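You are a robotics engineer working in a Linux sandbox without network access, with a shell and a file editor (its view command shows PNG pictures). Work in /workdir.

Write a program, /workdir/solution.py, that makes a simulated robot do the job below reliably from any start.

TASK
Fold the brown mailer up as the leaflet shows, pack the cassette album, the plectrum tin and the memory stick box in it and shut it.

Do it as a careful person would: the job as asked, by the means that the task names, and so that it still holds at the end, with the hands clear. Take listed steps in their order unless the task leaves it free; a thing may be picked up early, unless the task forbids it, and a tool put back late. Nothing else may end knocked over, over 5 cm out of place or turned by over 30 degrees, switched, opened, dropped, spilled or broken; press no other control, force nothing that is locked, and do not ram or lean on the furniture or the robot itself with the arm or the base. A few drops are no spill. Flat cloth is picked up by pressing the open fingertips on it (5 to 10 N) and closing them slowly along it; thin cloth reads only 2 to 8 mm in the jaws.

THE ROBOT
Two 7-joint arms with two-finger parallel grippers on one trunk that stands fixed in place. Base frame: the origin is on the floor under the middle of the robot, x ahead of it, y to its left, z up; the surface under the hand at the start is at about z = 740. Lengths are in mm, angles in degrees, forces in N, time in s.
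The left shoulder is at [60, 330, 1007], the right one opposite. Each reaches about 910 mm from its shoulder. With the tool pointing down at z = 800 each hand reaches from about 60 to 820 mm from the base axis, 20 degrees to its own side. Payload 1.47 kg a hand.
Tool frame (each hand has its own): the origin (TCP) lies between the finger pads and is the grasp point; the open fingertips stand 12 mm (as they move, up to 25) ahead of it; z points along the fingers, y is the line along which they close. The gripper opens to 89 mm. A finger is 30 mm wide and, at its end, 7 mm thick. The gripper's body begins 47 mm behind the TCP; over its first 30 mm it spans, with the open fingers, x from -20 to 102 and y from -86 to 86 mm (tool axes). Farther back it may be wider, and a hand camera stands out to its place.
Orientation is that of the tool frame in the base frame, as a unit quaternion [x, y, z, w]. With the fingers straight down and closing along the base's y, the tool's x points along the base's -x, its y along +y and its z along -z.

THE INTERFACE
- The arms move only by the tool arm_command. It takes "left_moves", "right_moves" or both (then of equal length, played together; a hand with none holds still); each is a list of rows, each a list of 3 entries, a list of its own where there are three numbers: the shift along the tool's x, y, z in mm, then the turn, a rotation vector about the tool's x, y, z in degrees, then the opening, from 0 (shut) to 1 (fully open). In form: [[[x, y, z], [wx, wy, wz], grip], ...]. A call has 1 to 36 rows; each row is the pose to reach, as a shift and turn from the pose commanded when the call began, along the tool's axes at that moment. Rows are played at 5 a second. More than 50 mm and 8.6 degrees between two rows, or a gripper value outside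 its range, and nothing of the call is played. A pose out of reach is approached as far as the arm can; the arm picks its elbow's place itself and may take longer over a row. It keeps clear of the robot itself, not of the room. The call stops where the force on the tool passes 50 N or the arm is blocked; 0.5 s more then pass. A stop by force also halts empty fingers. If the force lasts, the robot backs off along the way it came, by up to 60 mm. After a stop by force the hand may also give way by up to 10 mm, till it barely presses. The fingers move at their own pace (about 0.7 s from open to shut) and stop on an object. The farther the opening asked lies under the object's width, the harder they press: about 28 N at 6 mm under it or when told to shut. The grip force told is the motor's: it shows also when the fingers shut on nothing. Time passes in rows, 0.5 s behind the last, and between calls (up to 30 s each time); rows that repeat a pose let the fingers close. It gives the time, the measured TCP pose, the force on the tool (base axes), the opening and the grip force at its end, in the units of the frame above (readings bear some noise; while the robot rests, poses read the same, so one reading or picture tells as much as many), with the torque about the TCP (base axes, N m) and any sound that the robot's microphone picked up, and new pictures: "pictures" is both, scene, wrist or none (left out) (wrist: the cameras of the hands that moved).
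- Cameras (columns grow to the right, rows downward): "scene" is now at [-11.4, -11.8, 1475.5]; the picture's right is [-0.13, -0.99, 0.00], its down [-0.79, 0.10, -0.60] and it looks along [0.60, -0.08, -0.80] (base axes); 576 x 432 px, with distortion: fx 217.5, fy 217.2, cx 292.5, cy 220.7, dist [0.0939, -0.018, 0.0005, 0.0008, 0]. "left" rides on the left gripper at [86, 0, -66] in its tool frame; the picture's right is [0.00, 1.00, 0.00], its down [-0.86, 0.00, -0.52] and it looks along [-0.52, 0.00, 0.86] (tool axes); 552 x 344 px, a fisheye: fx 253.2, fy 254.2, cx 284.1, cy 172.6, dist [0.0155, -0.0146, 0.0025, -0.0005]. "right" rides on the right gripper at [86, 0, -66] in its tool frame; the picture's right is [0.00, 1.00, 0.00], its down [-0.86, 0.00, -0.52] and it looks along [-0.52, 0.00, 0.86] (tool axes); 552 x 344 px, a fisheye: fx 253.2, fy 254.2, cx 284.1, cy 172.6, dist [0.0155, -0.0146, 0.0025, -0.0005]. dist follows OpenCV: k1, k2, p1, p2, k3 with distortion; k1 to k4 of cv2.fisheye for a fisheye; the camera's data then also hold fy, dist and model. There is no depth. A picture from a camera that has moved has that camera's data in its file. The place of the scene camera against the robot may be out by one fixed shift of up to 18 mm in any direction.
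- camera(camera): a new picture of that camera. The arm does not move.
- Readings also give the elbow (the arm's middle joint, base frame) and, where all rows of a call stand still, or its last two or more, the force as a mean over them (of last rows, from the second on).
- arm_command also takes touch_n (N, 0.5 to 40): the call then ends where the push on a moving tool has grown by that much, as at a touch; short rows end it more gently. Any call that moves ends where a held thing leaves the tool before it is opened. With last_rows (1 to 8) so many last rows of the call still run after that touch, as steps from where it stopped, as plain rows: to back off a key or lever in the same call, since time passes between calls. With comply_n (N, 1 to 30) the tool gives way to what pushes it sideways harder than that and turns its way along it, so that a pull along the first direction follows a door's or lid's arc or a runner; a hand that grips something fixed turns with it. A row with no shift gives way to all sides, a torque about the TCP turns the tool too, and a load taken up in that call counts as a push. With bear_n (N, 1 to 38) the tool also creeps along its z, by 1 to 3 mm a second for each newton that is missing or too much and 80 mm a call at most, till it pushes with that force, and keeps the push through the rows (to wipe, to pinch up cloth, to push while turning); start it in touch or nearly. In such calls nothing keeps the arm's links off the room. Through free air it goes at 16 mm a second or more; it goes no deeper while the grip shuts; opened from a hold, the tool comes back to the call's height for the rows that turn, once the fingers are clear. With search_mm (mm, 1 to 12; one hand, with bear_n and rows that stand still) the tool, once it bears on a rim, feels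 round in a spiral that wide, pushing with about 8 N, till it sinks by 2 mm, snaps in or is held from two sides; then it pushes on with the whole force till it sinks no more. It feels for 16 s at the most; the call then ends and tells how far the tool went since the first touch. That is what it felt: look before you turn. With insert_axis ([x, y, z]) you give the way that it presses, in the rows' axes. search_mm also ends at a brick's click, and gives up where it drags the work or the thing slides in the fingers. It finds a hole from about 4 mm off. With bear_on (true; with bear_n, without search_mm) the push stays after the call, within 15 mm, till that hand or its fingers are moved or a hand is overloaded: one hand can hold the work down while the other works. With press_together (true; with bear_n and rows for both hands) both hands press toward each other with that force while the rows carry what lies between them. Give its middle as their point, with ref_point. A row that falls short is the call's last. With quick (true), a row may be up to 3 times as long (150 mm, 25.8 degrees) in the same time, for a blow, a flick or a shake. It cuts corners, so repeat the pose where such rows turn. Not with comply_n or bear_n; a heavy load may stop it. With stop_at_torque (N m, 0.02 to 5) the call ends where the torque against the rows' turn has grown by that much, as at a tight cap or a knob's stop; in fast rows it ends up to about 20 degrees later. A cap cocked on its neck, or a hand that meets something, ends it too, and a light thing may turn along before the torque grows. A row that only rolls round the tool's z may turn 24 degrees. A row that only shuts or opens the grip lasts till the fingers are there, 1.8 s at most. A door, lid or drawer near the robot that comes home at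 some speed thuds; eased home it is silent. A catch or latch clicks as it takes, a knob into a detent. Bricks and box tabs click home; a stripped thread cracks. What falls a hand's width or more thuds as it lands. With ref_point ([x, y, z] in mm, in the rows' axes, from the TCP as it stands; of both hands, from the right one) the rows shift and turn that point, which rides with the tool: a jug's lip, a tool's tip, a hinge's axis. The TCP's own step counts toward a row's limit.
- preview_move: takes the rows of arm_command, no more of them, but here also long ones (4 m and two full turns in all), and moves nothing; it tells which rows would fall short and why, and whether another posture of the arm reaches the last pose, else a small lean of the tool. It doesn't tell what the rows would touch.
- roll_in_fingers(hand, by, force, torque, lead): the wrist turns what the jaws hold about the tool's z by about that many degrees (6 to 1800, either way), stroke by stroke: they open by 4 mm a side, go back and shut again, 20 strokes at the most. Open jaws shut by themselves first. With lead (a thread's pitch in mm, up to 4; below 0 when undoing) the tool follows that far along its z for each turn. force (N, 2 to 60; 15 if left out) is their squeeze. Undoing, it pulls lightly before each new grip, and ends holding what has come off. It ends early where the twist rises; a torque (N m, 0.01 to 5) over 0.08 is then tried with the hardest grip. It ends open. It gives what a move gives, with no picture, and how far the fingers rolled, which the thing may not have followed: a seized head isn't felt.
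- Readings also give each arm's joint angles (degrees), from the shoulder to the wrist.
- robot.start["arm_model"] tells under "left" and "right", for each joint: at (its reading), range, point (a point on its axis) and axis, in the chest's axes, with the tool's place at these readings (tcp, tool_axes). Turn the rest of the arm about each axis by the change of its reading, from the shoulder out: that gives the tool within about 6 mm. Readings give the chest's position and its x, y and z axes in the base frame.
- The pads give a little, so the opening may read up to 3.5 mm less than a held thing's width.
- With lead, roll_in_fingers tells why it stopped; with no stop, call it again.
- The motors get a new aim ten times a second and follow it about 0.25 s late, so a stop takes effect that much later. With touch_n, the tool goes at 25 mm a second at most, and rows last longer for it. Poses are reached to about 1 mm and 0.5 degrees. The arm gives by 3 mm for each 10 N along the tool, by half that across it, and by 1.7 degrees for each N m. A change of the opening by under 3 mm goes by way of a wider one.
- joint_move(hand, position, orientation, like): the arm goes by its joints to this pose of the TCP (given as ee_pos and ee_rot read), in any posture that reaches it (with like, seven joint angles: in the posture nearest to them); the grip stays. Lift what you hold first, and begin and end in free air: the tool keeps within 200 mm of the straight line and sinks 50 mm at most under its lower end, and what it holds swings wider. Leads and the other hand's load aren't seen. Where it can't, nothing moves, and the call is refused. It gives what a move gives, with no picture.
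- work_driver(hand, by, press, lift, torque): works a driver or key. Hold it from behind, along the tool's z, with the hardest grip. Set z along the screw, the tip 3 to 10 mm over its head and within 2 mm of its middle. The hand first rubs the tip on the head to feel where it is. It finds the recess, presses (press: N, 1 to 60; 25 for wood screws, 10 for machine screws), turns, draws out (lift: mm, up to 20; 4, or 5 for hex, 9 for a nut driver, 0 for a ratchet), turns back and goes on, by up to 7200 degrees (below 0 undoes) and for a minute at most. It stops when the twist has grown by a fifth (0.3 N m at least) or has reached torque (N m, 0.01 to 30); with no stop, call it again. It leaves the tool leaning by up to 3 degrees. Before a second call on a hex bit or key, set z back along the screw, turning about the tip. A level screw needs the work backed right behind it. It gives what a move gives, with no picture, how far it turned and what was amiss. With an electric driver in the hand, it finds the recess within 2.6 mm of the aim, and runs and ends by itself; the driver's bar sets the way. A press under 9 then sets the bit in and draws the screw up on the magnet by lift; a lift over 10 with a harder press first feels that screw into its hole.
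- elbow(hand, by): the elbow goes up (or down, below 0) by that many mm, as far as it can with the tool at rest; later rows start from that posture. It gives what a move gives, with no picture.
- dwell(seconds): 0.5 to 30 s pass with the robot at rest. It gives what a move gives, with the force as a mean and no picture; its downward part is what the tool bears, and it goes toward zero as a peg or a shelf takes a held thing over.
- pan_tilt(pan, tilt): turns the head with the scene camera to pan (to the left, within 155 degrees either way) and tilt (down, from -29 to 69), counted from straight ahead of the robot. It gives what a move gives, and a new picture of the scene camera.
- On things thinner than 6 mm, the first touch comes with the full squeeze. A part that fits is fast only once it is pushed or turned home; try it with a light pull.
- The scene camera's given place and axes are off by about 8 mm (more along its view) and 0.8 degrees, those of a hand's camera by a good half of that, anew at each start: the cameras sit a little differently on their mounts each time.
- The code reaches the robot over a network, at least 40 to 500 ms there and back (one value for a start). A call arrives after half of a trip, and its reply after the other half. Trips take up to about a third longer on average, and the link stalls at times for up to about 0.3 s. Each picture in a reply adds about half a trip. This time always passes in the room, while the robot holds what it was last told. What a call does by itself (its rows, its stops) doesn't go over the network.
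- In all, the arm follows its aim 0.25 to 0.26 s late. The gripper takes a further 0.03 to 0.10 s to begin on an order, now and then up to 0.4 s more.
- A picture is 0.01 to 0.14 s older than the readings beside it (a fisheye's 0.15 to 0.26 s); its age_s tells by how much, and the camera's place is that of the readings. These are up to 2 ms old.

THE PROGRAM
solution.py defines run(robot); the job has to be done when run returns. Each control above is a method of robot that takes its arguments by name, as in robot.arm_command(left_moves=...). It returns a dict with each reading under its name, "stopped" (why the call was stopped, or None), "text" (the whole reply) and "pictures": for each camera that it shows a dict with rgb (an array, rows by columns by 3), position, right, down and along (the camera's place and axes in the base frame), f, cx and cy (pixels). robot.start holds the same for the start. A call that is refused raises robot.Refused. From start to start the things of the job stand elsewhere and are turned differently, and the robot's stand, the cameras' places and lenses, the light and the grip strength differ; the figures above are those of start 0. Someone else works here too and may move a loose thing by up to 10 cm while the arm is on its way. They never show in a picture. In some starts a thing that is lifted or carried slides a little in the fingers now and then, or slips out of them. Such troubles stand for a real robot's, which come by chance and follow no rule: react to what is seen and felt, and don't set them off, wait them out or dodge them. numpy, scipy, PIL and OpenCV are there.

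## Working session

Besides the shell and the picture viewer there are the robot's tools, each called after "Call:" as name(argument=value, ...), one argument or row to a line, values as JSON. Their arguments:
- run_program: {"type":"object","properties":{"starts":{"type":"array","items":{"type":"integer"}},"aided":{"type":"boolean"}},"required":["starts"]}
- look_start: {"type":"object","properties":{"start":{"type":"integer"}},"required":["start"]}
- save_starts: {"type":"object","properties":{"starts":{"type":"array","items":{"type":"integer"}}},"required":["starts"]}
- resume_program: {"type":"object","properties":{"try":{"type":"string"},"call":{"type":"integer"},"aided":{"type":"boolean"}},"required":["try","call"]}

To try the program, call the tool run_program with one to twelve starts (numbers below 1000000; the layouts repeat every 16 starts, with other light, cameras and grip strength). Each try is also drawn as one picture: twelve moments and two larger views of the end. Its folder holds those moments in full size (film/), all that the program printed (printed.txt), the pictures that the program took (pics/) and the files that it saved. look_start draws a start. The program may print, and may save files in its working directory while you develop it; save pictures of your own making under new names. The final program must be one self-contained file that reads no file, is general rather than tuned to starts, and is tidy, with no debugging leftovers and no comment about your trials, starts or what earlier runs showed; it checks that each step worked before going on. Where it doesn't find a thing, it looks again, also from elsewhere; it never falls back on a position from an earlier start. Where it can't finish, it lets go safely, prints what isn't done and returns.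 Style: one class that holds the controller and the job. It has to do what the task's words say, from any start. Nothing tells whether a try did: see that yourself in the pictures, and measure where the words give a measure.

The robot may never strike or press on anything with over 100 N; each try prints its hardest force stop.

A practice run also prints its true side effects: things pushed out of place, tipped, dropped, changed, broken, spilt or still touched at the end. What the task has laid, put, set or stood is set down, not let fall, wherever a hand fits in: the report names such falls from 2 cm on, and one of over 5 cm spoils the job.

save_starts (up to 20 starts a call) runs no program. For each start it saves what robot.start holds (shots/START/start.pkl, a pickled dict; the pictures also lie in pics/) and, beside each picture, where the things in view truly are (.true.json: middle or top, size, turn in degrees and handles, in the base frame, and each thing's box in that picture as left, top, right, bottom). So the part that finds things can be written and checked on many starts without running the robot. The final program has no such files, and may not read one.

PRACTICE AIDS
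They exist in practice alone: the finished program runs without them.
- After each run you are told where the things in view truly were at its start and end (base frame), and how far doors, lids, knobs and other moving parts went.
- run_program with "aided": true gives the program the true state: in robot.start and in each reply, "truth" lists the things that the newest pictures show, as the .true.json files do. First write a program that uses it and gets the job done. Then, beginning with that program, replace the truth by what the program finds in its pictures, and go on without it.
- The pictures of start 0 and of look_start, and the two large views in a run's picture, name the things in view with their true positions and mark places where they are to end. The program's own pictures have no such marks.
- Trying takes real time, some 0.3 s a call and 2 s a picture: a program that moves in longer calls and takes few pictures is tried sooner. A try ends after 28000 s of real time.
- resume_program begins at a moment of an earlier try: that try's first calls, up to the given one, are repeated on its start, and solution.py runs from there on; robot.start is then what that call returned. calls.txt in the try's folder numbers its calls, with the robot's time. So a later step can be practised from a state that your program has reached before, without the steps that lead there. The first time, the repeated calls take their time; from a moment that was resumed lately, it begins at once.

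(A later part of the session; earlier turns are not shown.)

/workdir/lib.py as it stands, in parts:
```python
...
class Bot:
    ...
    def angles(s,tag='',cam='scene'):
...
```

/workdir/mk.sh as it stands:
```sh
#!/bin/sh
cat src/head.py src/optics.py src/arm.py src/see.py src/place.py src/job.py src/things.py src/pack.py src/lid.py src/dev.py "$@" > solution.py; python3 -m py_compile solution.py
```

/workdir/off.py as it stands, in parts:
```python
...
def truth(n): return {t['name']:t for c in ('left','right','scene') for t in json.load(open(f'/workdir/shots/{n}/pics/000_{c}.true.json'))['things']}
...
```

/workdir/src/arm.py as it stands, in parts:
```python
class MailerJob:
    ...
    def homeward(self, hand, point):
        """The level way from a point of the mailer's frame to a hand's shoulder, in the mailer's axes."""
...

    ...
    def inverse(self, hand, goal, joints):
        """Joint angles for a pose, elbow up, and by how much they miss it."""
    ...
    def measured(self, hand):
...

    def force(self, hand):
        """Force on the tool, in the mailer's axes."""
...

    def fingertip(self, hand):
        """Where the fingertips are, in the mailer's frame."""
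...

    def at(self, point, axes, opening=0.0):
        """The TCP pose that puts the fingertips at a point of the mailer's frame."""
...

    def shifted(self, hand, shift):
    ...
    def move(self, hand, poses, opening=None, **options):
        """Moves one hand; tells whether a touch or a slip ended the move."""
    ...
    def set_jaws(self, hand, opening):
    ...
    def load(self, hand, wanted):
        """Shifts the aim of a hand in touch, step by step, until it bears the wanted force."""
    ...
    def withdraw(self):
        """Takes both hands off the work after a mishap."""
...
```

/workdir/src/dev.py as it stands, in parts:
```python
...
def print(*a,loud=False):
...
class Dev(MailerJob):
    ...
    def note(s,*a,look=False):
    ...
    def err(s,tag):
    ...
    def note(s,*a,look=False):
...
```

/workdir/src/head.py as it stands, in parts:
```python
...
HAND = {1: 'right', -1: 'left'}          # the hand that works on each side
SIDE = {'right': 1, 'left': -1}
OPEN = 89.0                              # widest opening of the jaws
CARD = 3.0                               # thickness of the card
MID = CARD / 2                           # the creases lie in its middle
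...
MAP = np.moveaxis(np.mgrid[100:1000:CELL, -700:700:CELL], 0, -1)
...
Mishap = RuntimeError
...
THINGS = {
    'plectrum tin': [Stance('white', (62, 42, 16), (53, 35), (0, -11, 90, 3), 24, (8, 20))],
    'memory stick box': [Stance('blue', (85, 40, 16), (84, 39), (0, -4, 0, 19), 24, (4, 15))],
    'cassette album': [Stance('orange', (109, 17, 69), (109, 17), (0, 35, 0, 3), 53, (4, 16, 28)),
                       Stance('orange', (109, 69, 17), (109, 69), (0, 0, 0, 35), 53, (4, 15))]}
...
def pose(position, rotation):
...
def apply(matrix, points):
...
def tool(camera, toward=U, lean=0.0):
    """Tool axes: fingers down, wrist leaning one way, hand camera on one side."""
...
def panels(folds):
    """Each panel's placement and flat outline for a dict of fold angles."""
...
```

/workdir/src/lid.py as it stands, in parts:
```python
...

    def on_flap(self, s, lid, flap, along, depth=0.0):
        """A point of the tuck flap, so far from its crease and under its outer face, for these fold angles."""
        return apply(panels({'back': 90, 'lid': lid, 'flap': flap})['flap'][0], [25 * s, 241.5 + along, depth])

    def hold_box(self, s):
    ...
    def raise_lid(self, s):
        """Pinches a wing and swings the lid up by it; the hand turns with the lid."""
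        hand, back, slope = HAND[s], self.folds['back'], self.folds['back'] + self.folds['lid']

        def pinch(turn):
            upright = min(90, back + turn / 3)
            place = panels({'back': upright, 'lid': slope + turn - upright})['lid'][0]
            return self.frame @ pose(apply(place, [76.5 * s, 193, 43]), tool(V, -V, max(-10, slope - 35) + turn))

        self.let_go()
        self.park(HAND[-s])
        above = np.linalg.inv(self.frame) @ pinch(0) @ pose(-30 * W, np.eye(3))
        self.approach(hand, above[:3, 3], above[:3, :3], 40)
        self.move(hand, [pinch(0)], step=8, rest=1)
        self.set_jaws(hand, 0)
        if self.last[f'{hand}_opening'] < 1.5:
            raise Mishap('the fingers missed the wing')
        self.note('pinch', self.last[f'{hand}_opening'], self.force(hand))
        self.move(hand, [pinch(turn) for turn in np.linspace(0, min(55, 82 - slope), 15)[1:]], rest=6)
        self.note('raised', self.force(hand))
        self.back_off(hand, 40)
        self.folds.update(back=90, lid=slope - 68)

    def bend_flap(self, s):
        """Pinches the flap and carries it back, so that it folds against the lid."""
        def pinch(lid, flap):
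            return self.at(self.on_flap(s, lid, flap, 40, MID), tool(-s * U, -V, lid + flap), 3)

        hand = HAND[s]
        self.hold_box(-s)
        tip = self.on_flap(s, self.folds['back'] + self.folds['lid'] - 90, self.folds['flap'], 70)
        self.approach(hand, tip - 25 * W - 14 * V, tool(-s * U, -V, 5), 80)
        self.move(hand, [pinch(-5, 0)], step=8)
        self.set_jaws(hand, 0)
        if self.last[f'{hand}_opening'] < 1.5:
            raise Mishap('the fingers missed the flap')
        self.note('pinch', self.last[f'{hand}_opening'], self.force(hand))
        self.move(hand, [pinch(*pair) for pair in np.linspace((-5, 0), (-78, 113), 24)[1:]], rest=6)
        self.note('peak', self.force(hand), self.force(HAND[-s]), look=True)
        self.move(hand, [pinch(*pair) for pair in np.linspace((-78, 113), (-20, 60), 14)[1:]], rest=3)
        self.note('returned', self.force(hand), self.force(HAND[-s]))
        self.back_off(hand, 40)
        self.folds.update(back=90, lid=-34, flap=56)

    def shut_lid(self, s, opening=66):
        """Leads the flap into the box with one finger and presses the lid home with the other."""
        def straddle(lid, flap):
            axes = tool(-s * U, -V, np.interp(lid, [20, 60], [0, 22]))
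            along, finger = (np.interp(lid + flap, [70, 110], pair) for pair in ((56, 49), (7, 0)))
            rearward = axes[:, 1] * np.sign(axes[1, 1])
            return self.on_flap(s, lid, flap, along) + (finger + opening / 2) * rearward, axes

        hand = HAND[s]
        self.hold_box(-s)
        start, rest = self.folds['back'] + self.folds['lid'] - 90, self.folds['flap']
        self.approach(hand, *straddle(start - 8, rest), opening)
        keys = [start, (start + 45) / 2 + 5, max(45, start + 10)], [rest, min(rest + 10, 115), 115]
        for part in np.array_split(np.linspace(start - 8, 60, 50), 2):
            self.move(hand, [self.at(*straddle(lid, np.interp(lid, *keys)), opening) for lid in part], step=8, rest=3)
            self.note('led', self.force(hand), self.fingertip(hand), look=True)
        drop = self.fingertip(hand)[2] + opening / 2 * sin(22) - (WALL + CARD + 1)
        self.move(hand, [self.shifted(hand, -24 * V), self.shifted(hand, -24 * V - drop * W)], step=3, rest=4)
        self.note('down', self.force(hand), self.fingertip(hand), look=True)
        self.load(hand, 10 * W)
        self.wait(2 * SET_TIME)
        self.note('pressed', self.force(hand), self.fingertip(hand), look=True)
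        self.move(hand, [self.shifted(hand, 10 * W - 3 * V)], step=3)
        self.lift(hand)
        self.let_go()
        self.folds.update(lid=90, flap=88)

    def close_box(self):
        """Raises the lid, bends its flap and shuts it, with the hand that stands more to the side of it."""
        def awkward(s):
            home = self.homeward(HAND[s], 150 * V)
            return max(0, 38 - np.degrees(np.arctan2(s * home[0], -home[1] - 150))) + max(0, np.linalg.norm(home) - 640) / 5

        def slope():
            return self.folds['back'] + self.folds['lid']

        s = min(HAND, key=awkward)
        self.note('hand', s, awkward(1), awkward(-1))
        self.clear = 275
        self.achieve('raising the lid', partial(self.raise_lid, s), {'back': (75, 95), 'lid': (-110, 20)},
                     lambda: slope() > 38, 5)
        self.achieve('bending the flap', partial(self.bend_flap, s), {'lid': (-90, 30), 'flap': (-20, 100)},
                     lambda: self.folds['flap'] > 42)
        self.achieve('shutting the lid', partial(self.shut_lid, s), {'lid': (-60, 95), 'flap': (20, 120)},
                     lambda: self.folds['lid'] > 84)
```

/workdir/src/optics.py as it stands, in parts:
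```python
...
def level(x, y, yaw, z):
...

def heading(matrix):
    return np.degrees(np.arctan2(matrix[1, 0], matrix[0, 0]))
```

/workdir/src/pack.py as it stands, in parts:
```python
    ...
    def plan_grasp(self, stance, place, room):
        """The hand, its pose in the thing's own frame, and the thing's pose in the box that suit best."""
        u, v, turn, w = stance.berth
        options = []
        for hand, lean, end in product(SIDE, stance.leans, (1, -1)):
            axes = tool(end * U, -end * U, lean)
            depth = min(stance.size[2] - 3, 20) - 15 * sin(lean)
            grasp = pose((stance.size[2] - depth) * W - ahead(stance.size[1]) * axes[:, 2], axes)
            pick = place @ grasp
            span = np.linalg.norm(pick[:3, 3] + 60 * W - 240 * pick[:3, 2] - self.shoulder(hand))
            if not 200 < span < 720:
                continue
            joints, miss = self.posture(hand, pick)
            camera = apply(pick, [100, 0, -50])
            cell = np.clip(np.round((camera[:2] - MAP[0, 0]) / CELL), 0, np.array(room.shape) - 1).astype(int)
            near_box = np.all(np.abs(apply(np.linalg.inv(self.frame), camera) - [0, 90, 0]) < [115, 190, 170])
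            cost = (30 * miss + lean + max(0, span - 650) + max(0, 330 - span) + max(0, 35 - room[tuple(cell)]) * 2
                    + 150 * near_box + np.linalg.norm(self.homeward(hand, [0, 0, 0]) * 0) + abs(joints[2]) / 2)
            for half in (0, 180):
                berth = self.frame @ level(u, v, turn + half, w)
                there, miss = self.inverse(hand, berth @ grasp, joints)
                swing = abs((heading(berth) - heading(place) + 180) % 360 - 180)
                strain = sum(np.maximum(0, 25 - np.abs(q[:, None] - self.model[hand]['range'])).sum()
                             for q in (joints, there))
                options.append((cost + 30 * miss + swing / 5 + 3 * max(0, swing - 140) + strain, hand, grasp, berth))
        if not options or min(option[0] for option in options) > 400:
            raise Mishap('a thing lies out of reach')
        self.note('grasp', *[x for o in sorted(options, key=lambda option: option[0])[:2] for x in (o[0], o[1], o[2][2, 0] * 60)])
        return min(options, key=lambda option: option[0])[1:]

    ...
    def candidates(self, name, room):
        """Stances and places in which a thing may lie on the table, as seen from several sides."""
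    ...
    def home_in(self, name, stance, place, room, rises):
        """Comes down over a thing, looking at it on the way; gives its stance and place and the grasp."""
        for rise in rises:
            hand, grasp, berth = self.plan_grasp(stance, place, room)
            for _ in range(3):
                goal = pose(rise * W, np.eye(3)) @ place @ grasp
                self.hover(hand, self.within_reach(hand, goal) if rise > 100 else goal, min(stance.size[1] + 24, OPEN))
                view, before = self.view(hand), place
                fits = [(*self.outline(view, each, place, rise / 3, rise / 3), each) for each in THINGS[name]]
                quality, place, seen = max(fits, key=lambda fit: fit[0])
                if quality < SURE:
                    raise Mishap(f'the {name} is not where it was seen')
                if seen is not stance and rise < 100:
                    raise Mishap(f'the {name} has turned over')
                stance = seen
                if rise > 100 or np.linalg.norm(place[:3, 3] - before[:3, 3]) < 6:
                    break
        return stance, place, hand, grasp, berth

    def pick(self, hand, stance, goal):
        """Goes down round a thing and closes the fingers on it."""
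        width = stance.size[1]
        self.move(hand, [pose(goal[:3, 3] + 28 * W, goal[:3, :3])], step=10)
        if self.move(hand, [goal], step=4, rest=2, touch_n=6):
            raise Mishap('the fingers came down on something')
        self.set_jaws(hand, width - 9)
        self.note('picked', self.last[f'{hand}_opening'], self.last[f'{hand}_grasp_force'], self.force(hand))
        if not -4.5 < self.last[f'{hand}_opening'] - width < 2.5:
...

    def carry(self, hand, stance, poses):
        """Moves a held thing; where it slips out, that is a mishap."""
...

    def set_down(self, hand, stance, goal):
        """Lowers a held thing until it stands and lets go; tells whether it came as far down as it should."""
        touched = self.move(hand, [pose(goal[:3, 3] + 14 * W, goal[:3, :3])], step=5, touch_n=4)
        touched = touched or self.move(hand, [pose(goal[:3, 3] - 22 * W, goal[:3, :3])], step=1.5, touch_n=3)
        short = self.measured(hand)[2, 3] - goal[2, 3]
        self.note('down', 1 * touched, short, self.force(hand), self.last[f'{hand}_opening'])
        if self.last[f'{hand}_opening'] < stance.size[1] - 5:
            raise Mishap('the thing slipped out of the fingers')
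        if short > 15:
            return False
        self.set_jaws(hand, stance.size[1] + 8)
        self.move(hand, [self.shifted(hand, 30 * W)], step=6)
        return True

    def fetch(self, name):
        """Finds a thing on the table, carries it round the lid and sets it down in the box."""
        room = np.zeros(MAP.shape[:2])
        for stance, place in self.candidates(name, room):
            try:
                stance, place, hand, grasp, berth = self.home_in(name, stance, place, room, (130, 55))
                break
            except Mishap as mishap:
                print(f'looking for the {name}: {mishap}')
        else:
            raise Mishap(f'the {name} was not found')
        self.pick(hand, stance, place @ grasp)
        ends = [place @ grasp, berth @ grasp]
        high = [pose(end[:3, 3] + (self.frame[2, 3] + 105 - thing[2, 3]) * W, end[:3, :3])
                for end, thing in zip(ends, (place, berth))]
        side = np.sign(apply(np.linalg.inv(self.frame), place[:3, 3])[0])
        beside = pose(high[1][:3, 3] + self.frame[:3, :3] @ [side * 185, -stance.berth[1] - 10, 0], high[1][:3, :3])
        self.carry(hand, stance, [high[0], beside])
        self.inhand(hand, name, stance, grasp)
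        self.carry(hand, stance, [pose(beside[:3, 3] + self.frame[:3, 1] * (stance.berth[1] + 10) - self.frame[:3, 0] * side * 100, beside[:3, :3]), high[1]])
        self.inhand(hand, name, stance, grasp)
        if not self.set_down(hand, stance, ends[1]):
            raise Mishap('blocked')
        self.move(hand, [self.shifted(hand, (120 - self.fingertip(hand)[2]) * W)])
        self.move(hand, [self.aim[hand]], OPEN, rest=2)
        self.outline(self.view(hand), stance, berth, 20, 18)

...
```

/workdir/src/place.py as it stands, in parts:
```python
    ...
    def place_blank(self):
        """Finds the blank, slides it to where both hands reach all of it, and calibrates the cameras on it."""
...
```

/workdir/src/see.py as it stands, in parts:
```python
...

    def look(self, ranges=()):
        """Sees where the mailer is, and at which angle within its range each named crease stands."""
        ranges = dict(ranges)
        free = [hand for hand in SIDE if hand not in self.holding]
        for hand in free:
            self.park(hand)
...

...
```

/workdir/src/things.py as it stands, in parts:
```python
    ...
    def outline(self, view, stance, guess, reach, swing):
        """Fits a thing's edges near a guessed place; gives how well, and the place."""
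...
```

Call:
resume_program(
  try="077_start12",
  call=477,
  aided=true,
)

```text
start 12: the program ran to its end; ended at 1247 s after 87 calls; force stops 0; side effects: none; picture: runs/078_start12/film.png
truly, at the start (base frame, mm): brown mailer middle [332.0, 104.0, 741.0], turned -117.0 degrees; cassette album middle [564.0, 294.0, 774.0], turned -25.0 degrees; brown mailer inside top [336.0, 102.0, 743.0], turned -117.0 degrees; plectrum tin middle [643.0, -117.0, 748.0], turned -170.0 degrees; memory stick box middle [540.0, -175.0, 748.0], turned 179.0 degrees; yellow-dot piano key middle [489.0, -348.0, 748.0], turned -90.0 degrees; black piano key middle [510.0, -403.0, 753.0], turned -92.0 degrees; purple-dot piano key middle [489.0, -451.0, 748.0], turned -88.0 degrees; black piano key middle [510.0, -507.0, 753.0], turned -91.0 degrees; black piano key middle [340.0, -392.0, 753.0], turned -89.0 degrees; brown mailer left inner wall middle [425.0, 289.0, 741.0], turned to 0.0 degrees (shut 90.0, open 0.0); brown mailer left wall top middle [407.0, 253.0, 741.0], turned to 0.0 degrees (shut 90.0, open 0.0); green-dot piano key middle [319.0, -341.0, 748.0], turned -88.0 degrees; brown mailer left outer wall middle [389.0, 216.0, 741.0], turned to -0.0 degrees (shut 90.0, open 0.0); brown mailer left back ear middle [464.0, 161.0, 741.0], turned to 0.0 degrees (shut 90.0, open 0.0); red-dot piano key middle [319.0, -447.0, 748.0], turned -92.0 degrees
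truly, at the end (base frame, mm): brown mailer right wall top middle [348.0, -33.0, 817.0], turned to 79.4 degrees (shut 90.0, open 0.0); brown mailer left wall top middle [361.0, 137.0, 817.0], turned to 80.0 degrees (shut 90.0, open 0.0); brown mailer right outer wall middle [348.0, -36.0, 779.0], turned to 89.7 degrees (shut 90.0, open 0.0); brown mailer right inner wall middle [349.0, -29.0, 781.0], turned to 100.0 degrees (shut 90.0, open 0.0); brown mailer left outer wall middle [361.0, 140.0, 779.0], turned to 89.7 degrees (shut 90.0, open 0.0); brown mailer right front ear middle [313.0, -30.0, 780.0], turned to 89.5 degrees (shut 90.0, open 0.0); brown mailer left inner wall middle [361.0, 133.0, 781.0], turned to 99.4 degrees (shut 90.0, open 0.0); brown mailer left front ear middle [326.0, 140.0, 780.0], turned to 89.5 degrees (shut 90.0, open 0.0); green-dot piano key middle [319.0, -341.0, 748.0], turned -88.0 degrees; brown mailer lid middle [362.0, 52.0, 814.0], turned to 96.9 degrees (shut 90.0, open 0.0); black piano key middle [340.0, -392.0, 753.0], turned -89.0 degrees; yellow-dot piano key middle [489.0, -348.0, 748.0], turned -90.0 degrees; microphone body middle [570.0, 490.0, 799.0], turned -90.0 degrees; brown mailer back wall middle [414.0, 48.0, 779.0], turned to 85.5 degrees (shut 90.0, open 0.0); brown mailer tuck flap middle [304.0, 56.0, 778.0], turned to 82.1 degrees (shut 90.0, open 0.0); brown mailer front wall middle [294.0, 57.0, 778.0], turned to 83.3 degrees (shut 90.0, open 0.0)
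truly, parts that move: brown mailer left inner wall turns from 90 (shut) to 0 (open) degrees: 0 at the start, 0 to 99.4 on the way, 99.4 at the end; brown mailer left wall top turns from 90 (shut) to 0 (open) degrees: 0 at the start, 0 to 80.2 on the way, 80 at the end; brown mailer left outer wall turns from 90 (shut) to 0 (open) degrees: -0 at the start, -0 to 90.4 on the way, 89.7 at the end; brown mailer left back ear turns from 90 (shut) to 0 (open) degrees: 0 at the start, 0 to 91 on the way, 89.5 at the end; brown mailer right wall top turns from 90 (shut) to 0 (open) degrees: 79.9 at the start, 79.4 to 79.9 on the way, 79.4 at the end; brown mailer right lid wing turns from 90 (shut) to 0 (open) degrees: 94.7 at the start, 88.9 to 94.7 on the way, 89.3 at the end; brown mailer left lid wing turns from 90 (shut) to 0 (open) degrees: 89.8 at the start, 89.7 to 89.8 on the way, 89.7 at the end; brown mailer right outer wall turns from 90 (shut) to 0 (open) degrees: 89.6 at the start, 89.6 to 89.7 on the way, 89.7 at the end
```

```bash
cd /workdir && cat runs/078_start12/log.txt | cut -c1-230
```

```text
3 LOOK t=1045 q=0.39 [372.1  50.7 -91.4] err [ 0.1 -0.3 -0.4]  b=84 f=85 l=-87
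3 hand 1 0.0 0.0
8 pinch 3.1 [-0.2  0.1 -0.2]
9 raised [-0.2  0.3 -0.4]
16 LOOK t=1074 q=0.38 [365.6  52.5 -92.2] err [-0.4 -0.5 -0.2]  b=84 l=-64
22 pinch 3.1 [ 0.1 -0.  -0.1]
23 raised [-0.2  0.1 -0.4]
30 LOOK t=1105 q=0.35 [357.2  55.1 -93.5] err [ 0.2  0.1 -0.5]  b=83 l=-39
48 pinch 3.1 [0.3 0.7 0.1]
49 peak [1.9 4.9 2.9] [-3.4  0.9 22.8]
50     t=1153 [356.0, 54.0, 741.0] -94.0 0 {'b': 84.8, 'f': 111.9, 'l': -70.8}
51 returned [3.1 1.  2.5] [-4.6  1.  22.5]
57 LOOK t=1165 q=0.36 [356.3  55.3 -93.7] err [0.3 1.3 0.3]  l=-31(-21) fp=65(58)
62 led [0.2 0.  1.1] [ 25.1  22.6 193. ]
63     t=1188 [356.0, 54.0, 741.0] -94.0 0 {'f': 70.7, 'l': 16.7}
64 led [ 0.2 -1.4  1. ] [ 24.7 -14.8  94.9]
65     t=1195 [356.0, 54.0, 741.0] -94.0 0 {'f': 105.5, 'l': 63.9}
66 down [-1.   0.2  1.8] [ 25.1 -37.5  67.6]
67     t=1200 [355.0, 53.0, 741.0] -94.0 0 {'f': 85.9, 'l': 92.1}
74 pressed [ 0.4 -1.   7.9] [ 26.7 -39.   61.4]
75     t=1220 [355.0, 53.0, 741.0] -94.0 0 {'f': 82.0, 'l': 97.0}
84 LOOK t=1233 q=0.45 [356.3  52.7 -94.5] err [ 1.3  0.7 -0.5]  l=97(97) fp=101(82)
87 LOOK t=1233 q=0.49 [355.   53.1 -94.5] err [ 0.   1.1 -0.5]  b=85(86) f=85(83) l=96(97)
```

View /workdir/runs/078_start12/film.png

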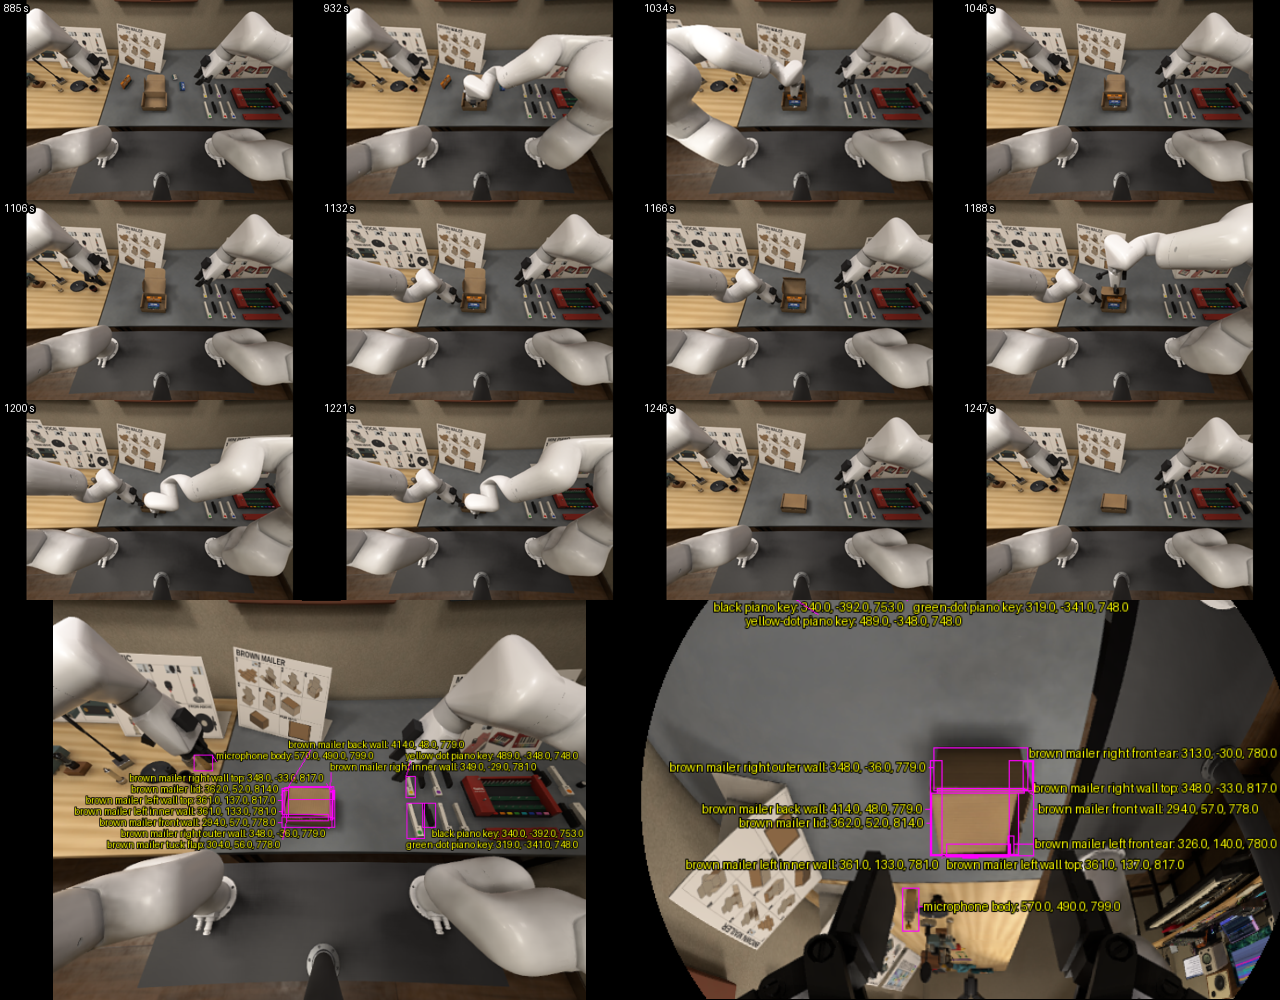

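```bash
cd /workdir && python3 - <<'E'
import pickle,glob
for p in ['064_start14','065_start0','070_start12','073_start12','074_start12']:
    R=pickle.load(open(f'runs/{p}/records.pkl','rb'))
    print(p)
    for r in R[-14:]:
        T={t['name'].replace('brown mailer ',''):t.get('now') for _,_,L in r['shots'] for t in L or []}
        print('  ',r['call'],list(r.get('ranges',[]))[:1],{''.join(w[0] for w in k.split()):round(T[k]) for k in ('front wall','back wall','left wall top','left inner wall','left outer wall','right wall top','right inner wall','right outer wall') if T.get(k) is not None})
E
tail -30 runs/074_start12/log.txt | cut -c1-150
```

```text
064_start14
   247 [] {'lwt': 1, 'liw': 0, 'rwt': 1, 'riw': 1, 'row': 0}
   255 [] {'fw': 88, 'bw': 81, 'low': 0, 'rwt': 1, 'row': 0}
   266 ['left roll'] {'fw': 88, 'bw': 81, 'low': 0, 'rwt': 1, 'row': 0}
   272 [] {'lwt': 0, 'liw': 22, 'rwt': 1, 'riw': 0, 'row': 0}
   280 [] {'fw': 87, 'bw': 81, 'rwt': 1, 'riw': 0, 'row': 0}
   299 [] {'fw': 86, 'bw': 83, 'liw': 96, 'rwt': 2, 'riw': 0, 'row': 0}
065_start0
   226 ['back'] {'fw': 78, 'bw': 71, 'rwt': 1, 'riw': 0, 'row': 0}
   235 ['front'] {'fw': 88, 'bw': 71, 'rwt': 1, 'riw': 0, 'row': 0}
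   249 ['back'] {'fw': 88, 'bw': 81, 'rwt': 1, 'riw': 0, 'row': 0}
   255 [] {'lwt': 1, 'liw': 0, 'rwt': 1, 'riw': 0, 'row': 0}
   263 [] {'fw': 88, 'bw': 80, 'low': 0, 'rwt': 1, 'row': 0}
   274 ['left roll'] {'fw': 88, 'bw': 80, 'low': 0, 'rwt': 1, 'row': 0}
   280 [] {'lwt': 0, 'liw': 22, 'rwt': 1, 'riw': 0, 'row': 0}
   289 [] {'fw': 88, 'bw': 80, 'rwt': 1, 'riw': 0, 'row': 0}
   310 ['left outer'] {'fw': 87, 'bw': 84, 'liw': 93, 'rwt': 2, 'riw': 0, 'row': 0}
   316 [] {'lwt': 87, 'liw': 93, 'low': 90, 'rwt': 1, 'riw': 0}
   324 [] {'fw': 87, 'bw': 84, 'lwt': 87, 'liw': 93, 'low': 90}
   336 ['right roll'] {'fw': 87, 'bw': 84, 'lwt': 87, 'liw': 93, 'low': 90}
   352 ['right outer'] {'fw': 87, 'bw': 84, 'lwt': 87, 'liw': 93, 'low': 90, 'rwt': 80, 'riw': 100}
   358 [] {'lwt': 86, 'liw': 93, 'low': 90, 'rwt': 80, 'riw': 100, 'row': 90}
070_start12
   208 ['front'] {'fw': 76, 'bw': 80, 'lwt': 1, 'liw': 0, 'low': 0}
   218 ['back'] {'fw': 76, 'bw': 80, 'lwt': 1, 'liw': 0, 'low': 0}
   225 [] {'lwt': 1, 'liw': 0, 'rwt': 0, 'riw': 0, 'row': 0}
   233 [] {'fw': 76, 'bw': 80, 'rwt': 1, 'riw': 0, 'row': 0}
   243 ['front'] {'fw': 72, 'bw': 80, 'rwt': 1, 'riw': 0, 'row': 0}
   253 ['back'] {'fw': 72, 'bw': 71, 'rwt': 1, 'riw': 0, 'row': 0}
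   262 ['front'] {'fw': 88, 'bw': 71, 'rwt': 1, 'riw': 0, 'row': 0}
   276 ['back'] {'fw': 88, 'bw': 82, 'rwt': 1, 'riw': 0, 'row': 0}
   283 [] {'lwt': 1, 'liw': 0, 'rwt': 1, 'riw': 0, 'row': 0}
   291 [] {'fw': 88, 'bw': 82, 'low': 0, 'rwt': 1, 'row': 0}
   302 ['left roll'] {'fw': 88, 'bw': 82, 'low': 0, 'rwt': 1, 'row': 0}
   308 [] {'lwt': 0, 'liw': 24, 'low': 0, 'rwt': 1, 'riw': 0}
   316 [] {'fw': 88, 'bw': 81, 'rwt': 1, 'riw': 0, 'row': 0}
   335 [] {'lwt': 33, 'liw': 70, 'low': 51, 'rwt': 1, 'riw': 0}
073_start12
   338 ['left outer'] {'lwt': 32, 'liw': 70, 'low': 51, 'rwt': 1, 'riw': 0}
   341 ['left outer'] {'lwt': 32, 'liw': 70, 'low': 51, 'rwt': 1, 'riw': 0}
   352 [] {'fw': 83, 'bw': 80, 'rwt': 1, 'riw': 0, 'row': 0}
074_start12
   343 ['left outer'] {'fw': 83, 'bw': 83, 'liw': 99, 'rwt': 2, 'riw': 0, 'row': 0}
   349 [] {'lwt': 80, 'liw': 99, 'low': 90, 'rwt': 1, 'riw': 0}
   361 [] {'fw': 83, 'bw': 83, 'lwt': 80, 'liw': 99, 'low': 90}
   373 ['right roll'] {'fw': 83, 'bw': 83, 'lwt': 80, 'liw': 99, 'low': 90}
   390 ['right outer'] {'fw': 83, 'bw': 83, 'lwt': 80, 'liw': 99, 'low': 90, 'rwt': 80, 'riw': 99}
   396 [] {'lwt': 80, 'liw': 99, 'low': 90, 'rwt': 80, 'riw': 99, 'row': 90}
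6 d [ 0.7 -1.5  5.3] [-0.6 -1.4 27.9] 10.4 6.8
13 load [-0.3 -1.1 28.1] [-84.5  -8.9  18.4]
19 load [-0.6  0.  35.2] [-84.4  -8.8  17. ]
  ! 20 heard: click, click
21 load [-1.2  0.3 40.8] [-84.4  -8.8  16.4]
27 LOOK t=773 q=0.40 [370.1  49.8 -90.3] err [ 0.1 -1.2 -0.3]  lo=89 b=83(83) f=84(83)
51 pry -5.8 [11.6 -0.5  2.7] [258.1  -0.4   0.4]
52 top [2.1 0.5 1. ] [223.4   0.3  59.6]
57 LOOK t=831 q=0.40 [372.3  52.2 -90.8] err [0.3 0.2 0.2]  rr=16
63 d [ 2.4 -0.6  4.8] [-0.9  0.  23.4] 11.5 6.3
  ! 66 heard: click, click
68 load [-0.7 -1.  26. ] [ 85.8 -10.9  17.1]
74 LOOK t=874 q=0.40 [371.6  52.1 -91.3] err [-0.4  1.1 -0.3]  ro=90 b=83(83) f=84(83)
80 LOOK t=885 q=0.40 [371.4  49.8 -91.2] err [ 0.4 -0.2 -0.2]  l=-87
```

```bash
cd /workdir && python3 - <<'E'
p='/workdir/src/lid.py'; t=open(p).read()
t=t.replace('''    def on_flap(self, s, lid, flap, along, depth=0.0):
        """A point of the tuck flap, so far from its crease and under its outer face, for these fold angles."""
        return apply(panels({'back': 90, 'lid': lid, 'flap': flap})['flap'][0], [25 * s, 241.5 + along, depth])
''','''    def tilt(self):
        """How far the lid leans forward from the upright."""
        return self.folds['back'] + self.folds['lid'] - 90

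    def on_lid(self, name, point, tilt, flap=0.0):
        """Where a point of the lid or of its flap lies at this tilt; a closing lid may draw the back wall upright."""
        back = np.interp(tilt, [0, 40], [self.folds['back'], 90])
        return apply(panels({'back': back, 'lid': tilt + 90 - back, 'flap': flap})[name][0], point)
''')
t=t.replace('''        hand, back, slope = HAND[s], self.folds['back'], self.folds['back'] + self.folds['lid']

        def pinch(turn):
            upright = min(90, back + turn / 3)
            place = panels({'back': upright, 'lid': slope + turn - upright})['lid'][0]
            return self.frame @ pose(apply(place, [76.5 * s, 193, 43]), tool(V, -V, max(-10, slope - 35) + turn))

''','''        def pinch(turn):
            return self.frame @ pose(self.on_lid('lid', [76.5 * s, 193, 43], start + turn),
                                     tool(V, -V, max(-10, start + 55) + turn))

        hand, start = HAND[s], self.tilt()
''')
t=t.replace("min(55, 82 - slope)","min(55, -8 - start)").replace("self.folds.update(back=90, lid=slope - 68)","self.folds['lid'] += 23")
t=t.replace('''        def pinch(lid, flap):
            return self.at(self.on_flap(s, lid, flap, 40, MID), tool(-s * U, -V, lid + flap), 3)
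''','''        def pinch(tilt, flap):
            return self.at(self.on_lid('flap', [25 * s, 281.5, MID], tilt, flap), tool(-s * U, -V, tilt + flap), 3)
''')
t=t.replace("tip = self.on_flap(s, self.folds['back'] + self.folds['lid'] - 90, self.folds['flap'], 70)","tip = self.on_lid('flap', [25 * s, 311.5, 0], self.tilt(), self.folds['flap'])")
t=t.replace("self.folds.update(back=90, lid=-34, flap=56)","self.folds.update(lid=-28, flap=57)")
t=t.replace('''        def straddle(lid, flap):
            axes = tool(-s * U, -V, np.interp(lid, [20, 60], [0, 22]))
            along, finger = (np.interp(lid + flap, [70, 110], pair) for pair in ((56, 49), (7, 0)))
            rearward = axes[:, 1] * np.sign(axes[1, 1])
            return self.on_flap(s, lid, flap, along) + (finger + opening / 2) * rearward, axes
''','''        def straddle(tilt, flap):
            axes = tool(-s * U, -V, np.interp(tilt, [20, 60], [0, 22]))
            v, finger = (np.interp(tilt + flap, [70, 110], pair) for pair in ((297, 290), (7, 0)))
            rearward = axes[:, 1] * np.sign(axes[1, 1])
            return self.on_lid('flap', [25 * s, v, 0], tilt, flap) + (finger + opening / 2) * rearward, axes
''')
t=t.replace("start, rest = self.folds['back'] + self.folds['lid'] - 90, self.folds['flap']","start, rest = self.tilt(), self.folds['flap']")
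t=t.replace('''        for part in np.array_split(np.linspace(start - 8, 60, 50), 2):
            self.move(hand, [self.at(*straddle(lid, np.interp(lid, *keys)), opening) for lid in part], step=8, rest=3)
            self.note('led', self.force(hand), self.fingertip(hand), look=True)
''','''        self.move(hand, [self.at(*straddle(tilt, np.interp(tilt, *keys)), opening)
                         for tilt in np.linspace(start - 8, 60, 50)], step=8, rest=3)
        self.note('led', self.force(hand), self.fingertip(hand), look=True)
''')
t=t.replace('''        def slope():
            return self.folds['back'] + self.folds['lid']

''','').replace("lambda: slope() > 38","lambda: self.tilt() > -52").replace("lambda: self.folds['lid'] > 84","lambda: self.tilt() > 85")
open(p,'w').write(t)

p='/workdir/src/see.py'; t=open(p).read()
t=t.replace('''    def look(self, ranges=()):''','''    def look(self, ranges=(), busy=None):''').replace("if hand not in self.holding]","if hand not in self.holding and hand != busy]")
open(p,'w').write(t)

p='/workdir/src/pack.py'; t=open(p).read()
t=t.replace(" + np.linalg.norm(self.homeward(hand, [0, 0, 0]) * 0)","")
t=t.replace('''                berth = self.frame @ level(u, v, turn + half, w)
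                there, miss = self.inverse(hand, berth @ grasp, joints)
                swing = abs((heading(berth) - heading(place) + 180) % 360 - 180)''','''                berth = level(u, v, turn + half, w)
                there, miss = self.inverse(hand, self.frame @ berth @ grasp, joints)
                swing = abs((heading(self.frame @ berth) - heading(place) + 180) % 360 - 180)''')
i=t.index("    def set_down(")
t=t[:i]+'''    def set_down(self, hand, stance, goal):
        """Lowers a held thing until it stands and lets go, unless it is held up on the way."""
        def short():
            return self.measured(hand)[2, 3] - goal[2, 3]

        if not self.move(hand, [raised(goal, 14)], step=5, touch_n=4):
            self.move(hand, [raised(goal, -22)], step=1.5, touch_n=3)
        self.note('down', short(), self.force(hand), self.last[f'{hand}_opening'])
        if 5 < short() < 35:
            self.move(hand, [goal], step=1.5, touch_n=10)
            self.note('firmer', short(), self.force(hand), self.last[f'{hand}_opening'])
        if self.last[f'{hand}_opening'] < stance.size[1] - 5:
            raise Mishap('the thing slipped out of the fingers')
        if short() > 20:
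            return False
        self.set_jaws(hand, stance.size[1] + 8)
        self.move(hand, [raised(self.aim[hand], 30)], step=6)
        return True

    def fetch(self, name):
        """Finds a thing on the table, carries it round the lid and sets it down in the box."""
        room = np.zeros(MAP.shape[:2])
        for stance, place in self.candidates(name, room):
            try:
                stance, place, hand, grasp, berth = self.home_in(name, stance, place, room, (130, 55))
                break
            except Mishap as mishap:
                print(f'looking for the {name}: {mishap}')
        else:
            raise Mishap(f'the {name} was not found')

        def aloft(u, v):
            return self.frame @ level(u, v, heading(berth), ALOFT) @ grasp

        side = np.sign(apply(np.linalg.inv(self.frame), place[:3, 3])[0])
        self.pick(hand, stance, place @ grasp)
        self.carry(hand, stance, [raised(place @ grasp, ALOFT), aloft(185 * side, -10)])
        self.inhand(hand, name, stance, grasp)
        for _ in range(2):
            self.look(busy=hand)
            self.carry(hand, stance, [aloft(85 * side, -10), aloft(*berth[:2, 3])])
            self.inhand(hand, name, stance, grasp)
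            if self.set_down(hand, stance, self.frame @ berth @ grasp):
                self.move(hand, [self.shifted(hand, (120 - self.fingertip(hand)[2]) * W)])
                self.set_jaws(hand, OPEN)
                self.outline(self.view(hand), stance, self.frame @ berth, 20, 18)
                return
            self.carry(hand, stance, [aloft(*berth[:2, 3]), aloft(185 * side, -10)])
        self.carry(hand, stance, [raised(place @ grasp, ALOFT)])
        self.set_down(hand, stance, place @ grasp)
        raise Mishap(f'the {name} did not go into the box')

    def inhand(self, hand, name, stance, grasp):
        view = self.view(hand)
        expected = self.measured(hand) @ np.linalg.inv(grasp)
        t = self.truth[name]
        self.note('inhand', apply(np.linalg.inv(expected), t['centre']) - stance.size[2] / 2 * W, t['tilt'], self.last[f'{hand}_opening'])

    def pack(self, name):
        for _ in range(5):
            try:
                return self.fetch(name)
            except Mishap as mishap:
                print(f'packing the {name}: {mishap}', self.last['text'][:300], [self.fingertip(h) for h in SIDE])
                self.withdraw()
                self.look()
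                print(self.truth[name])
        raise Mishap(f'the {name} is not in the box')
'''
t=t.replace("goal = pose(rise * W, np.eye(3)) @ place @ grasp","goal = raised(place @ grasp, rise)").replace("[pose(goal[:3, 3] + 28 * W, goal[:3, :3])]","[raised(goal, 28)]")
open(p,'w').write(t)
p='/workdir/src/optics.py'; t=open(p).read()
t=t.replace('''def heading(matrix):''','''def raised(matrix, height):
    return pose(matrix[:3, 3] + height * W, matrix[:3, :3])


def heading(matrix):''')
open(p,'w').write(t)
p='/workdir/src/head.py'; t=open(p).read()
t=t.replace("CARD = 3.0 ","ALOFT = 105.0                            # height at which things are carried\nCARD = 3.0 ")
open(p,'w').write(t)
E
cat > x10.py <<'E'
def run(robot):
    j=Dev(robot); j.quiet=('place','height','slid')
    try:
        j.place_blank(); j.err('placed')
        for name in THINGS: j.pack(name)
    except Mishap as e: print(j.robot.n,e,loud=True)
E
./mk.sh x10.py
```

```text
(no output)
```

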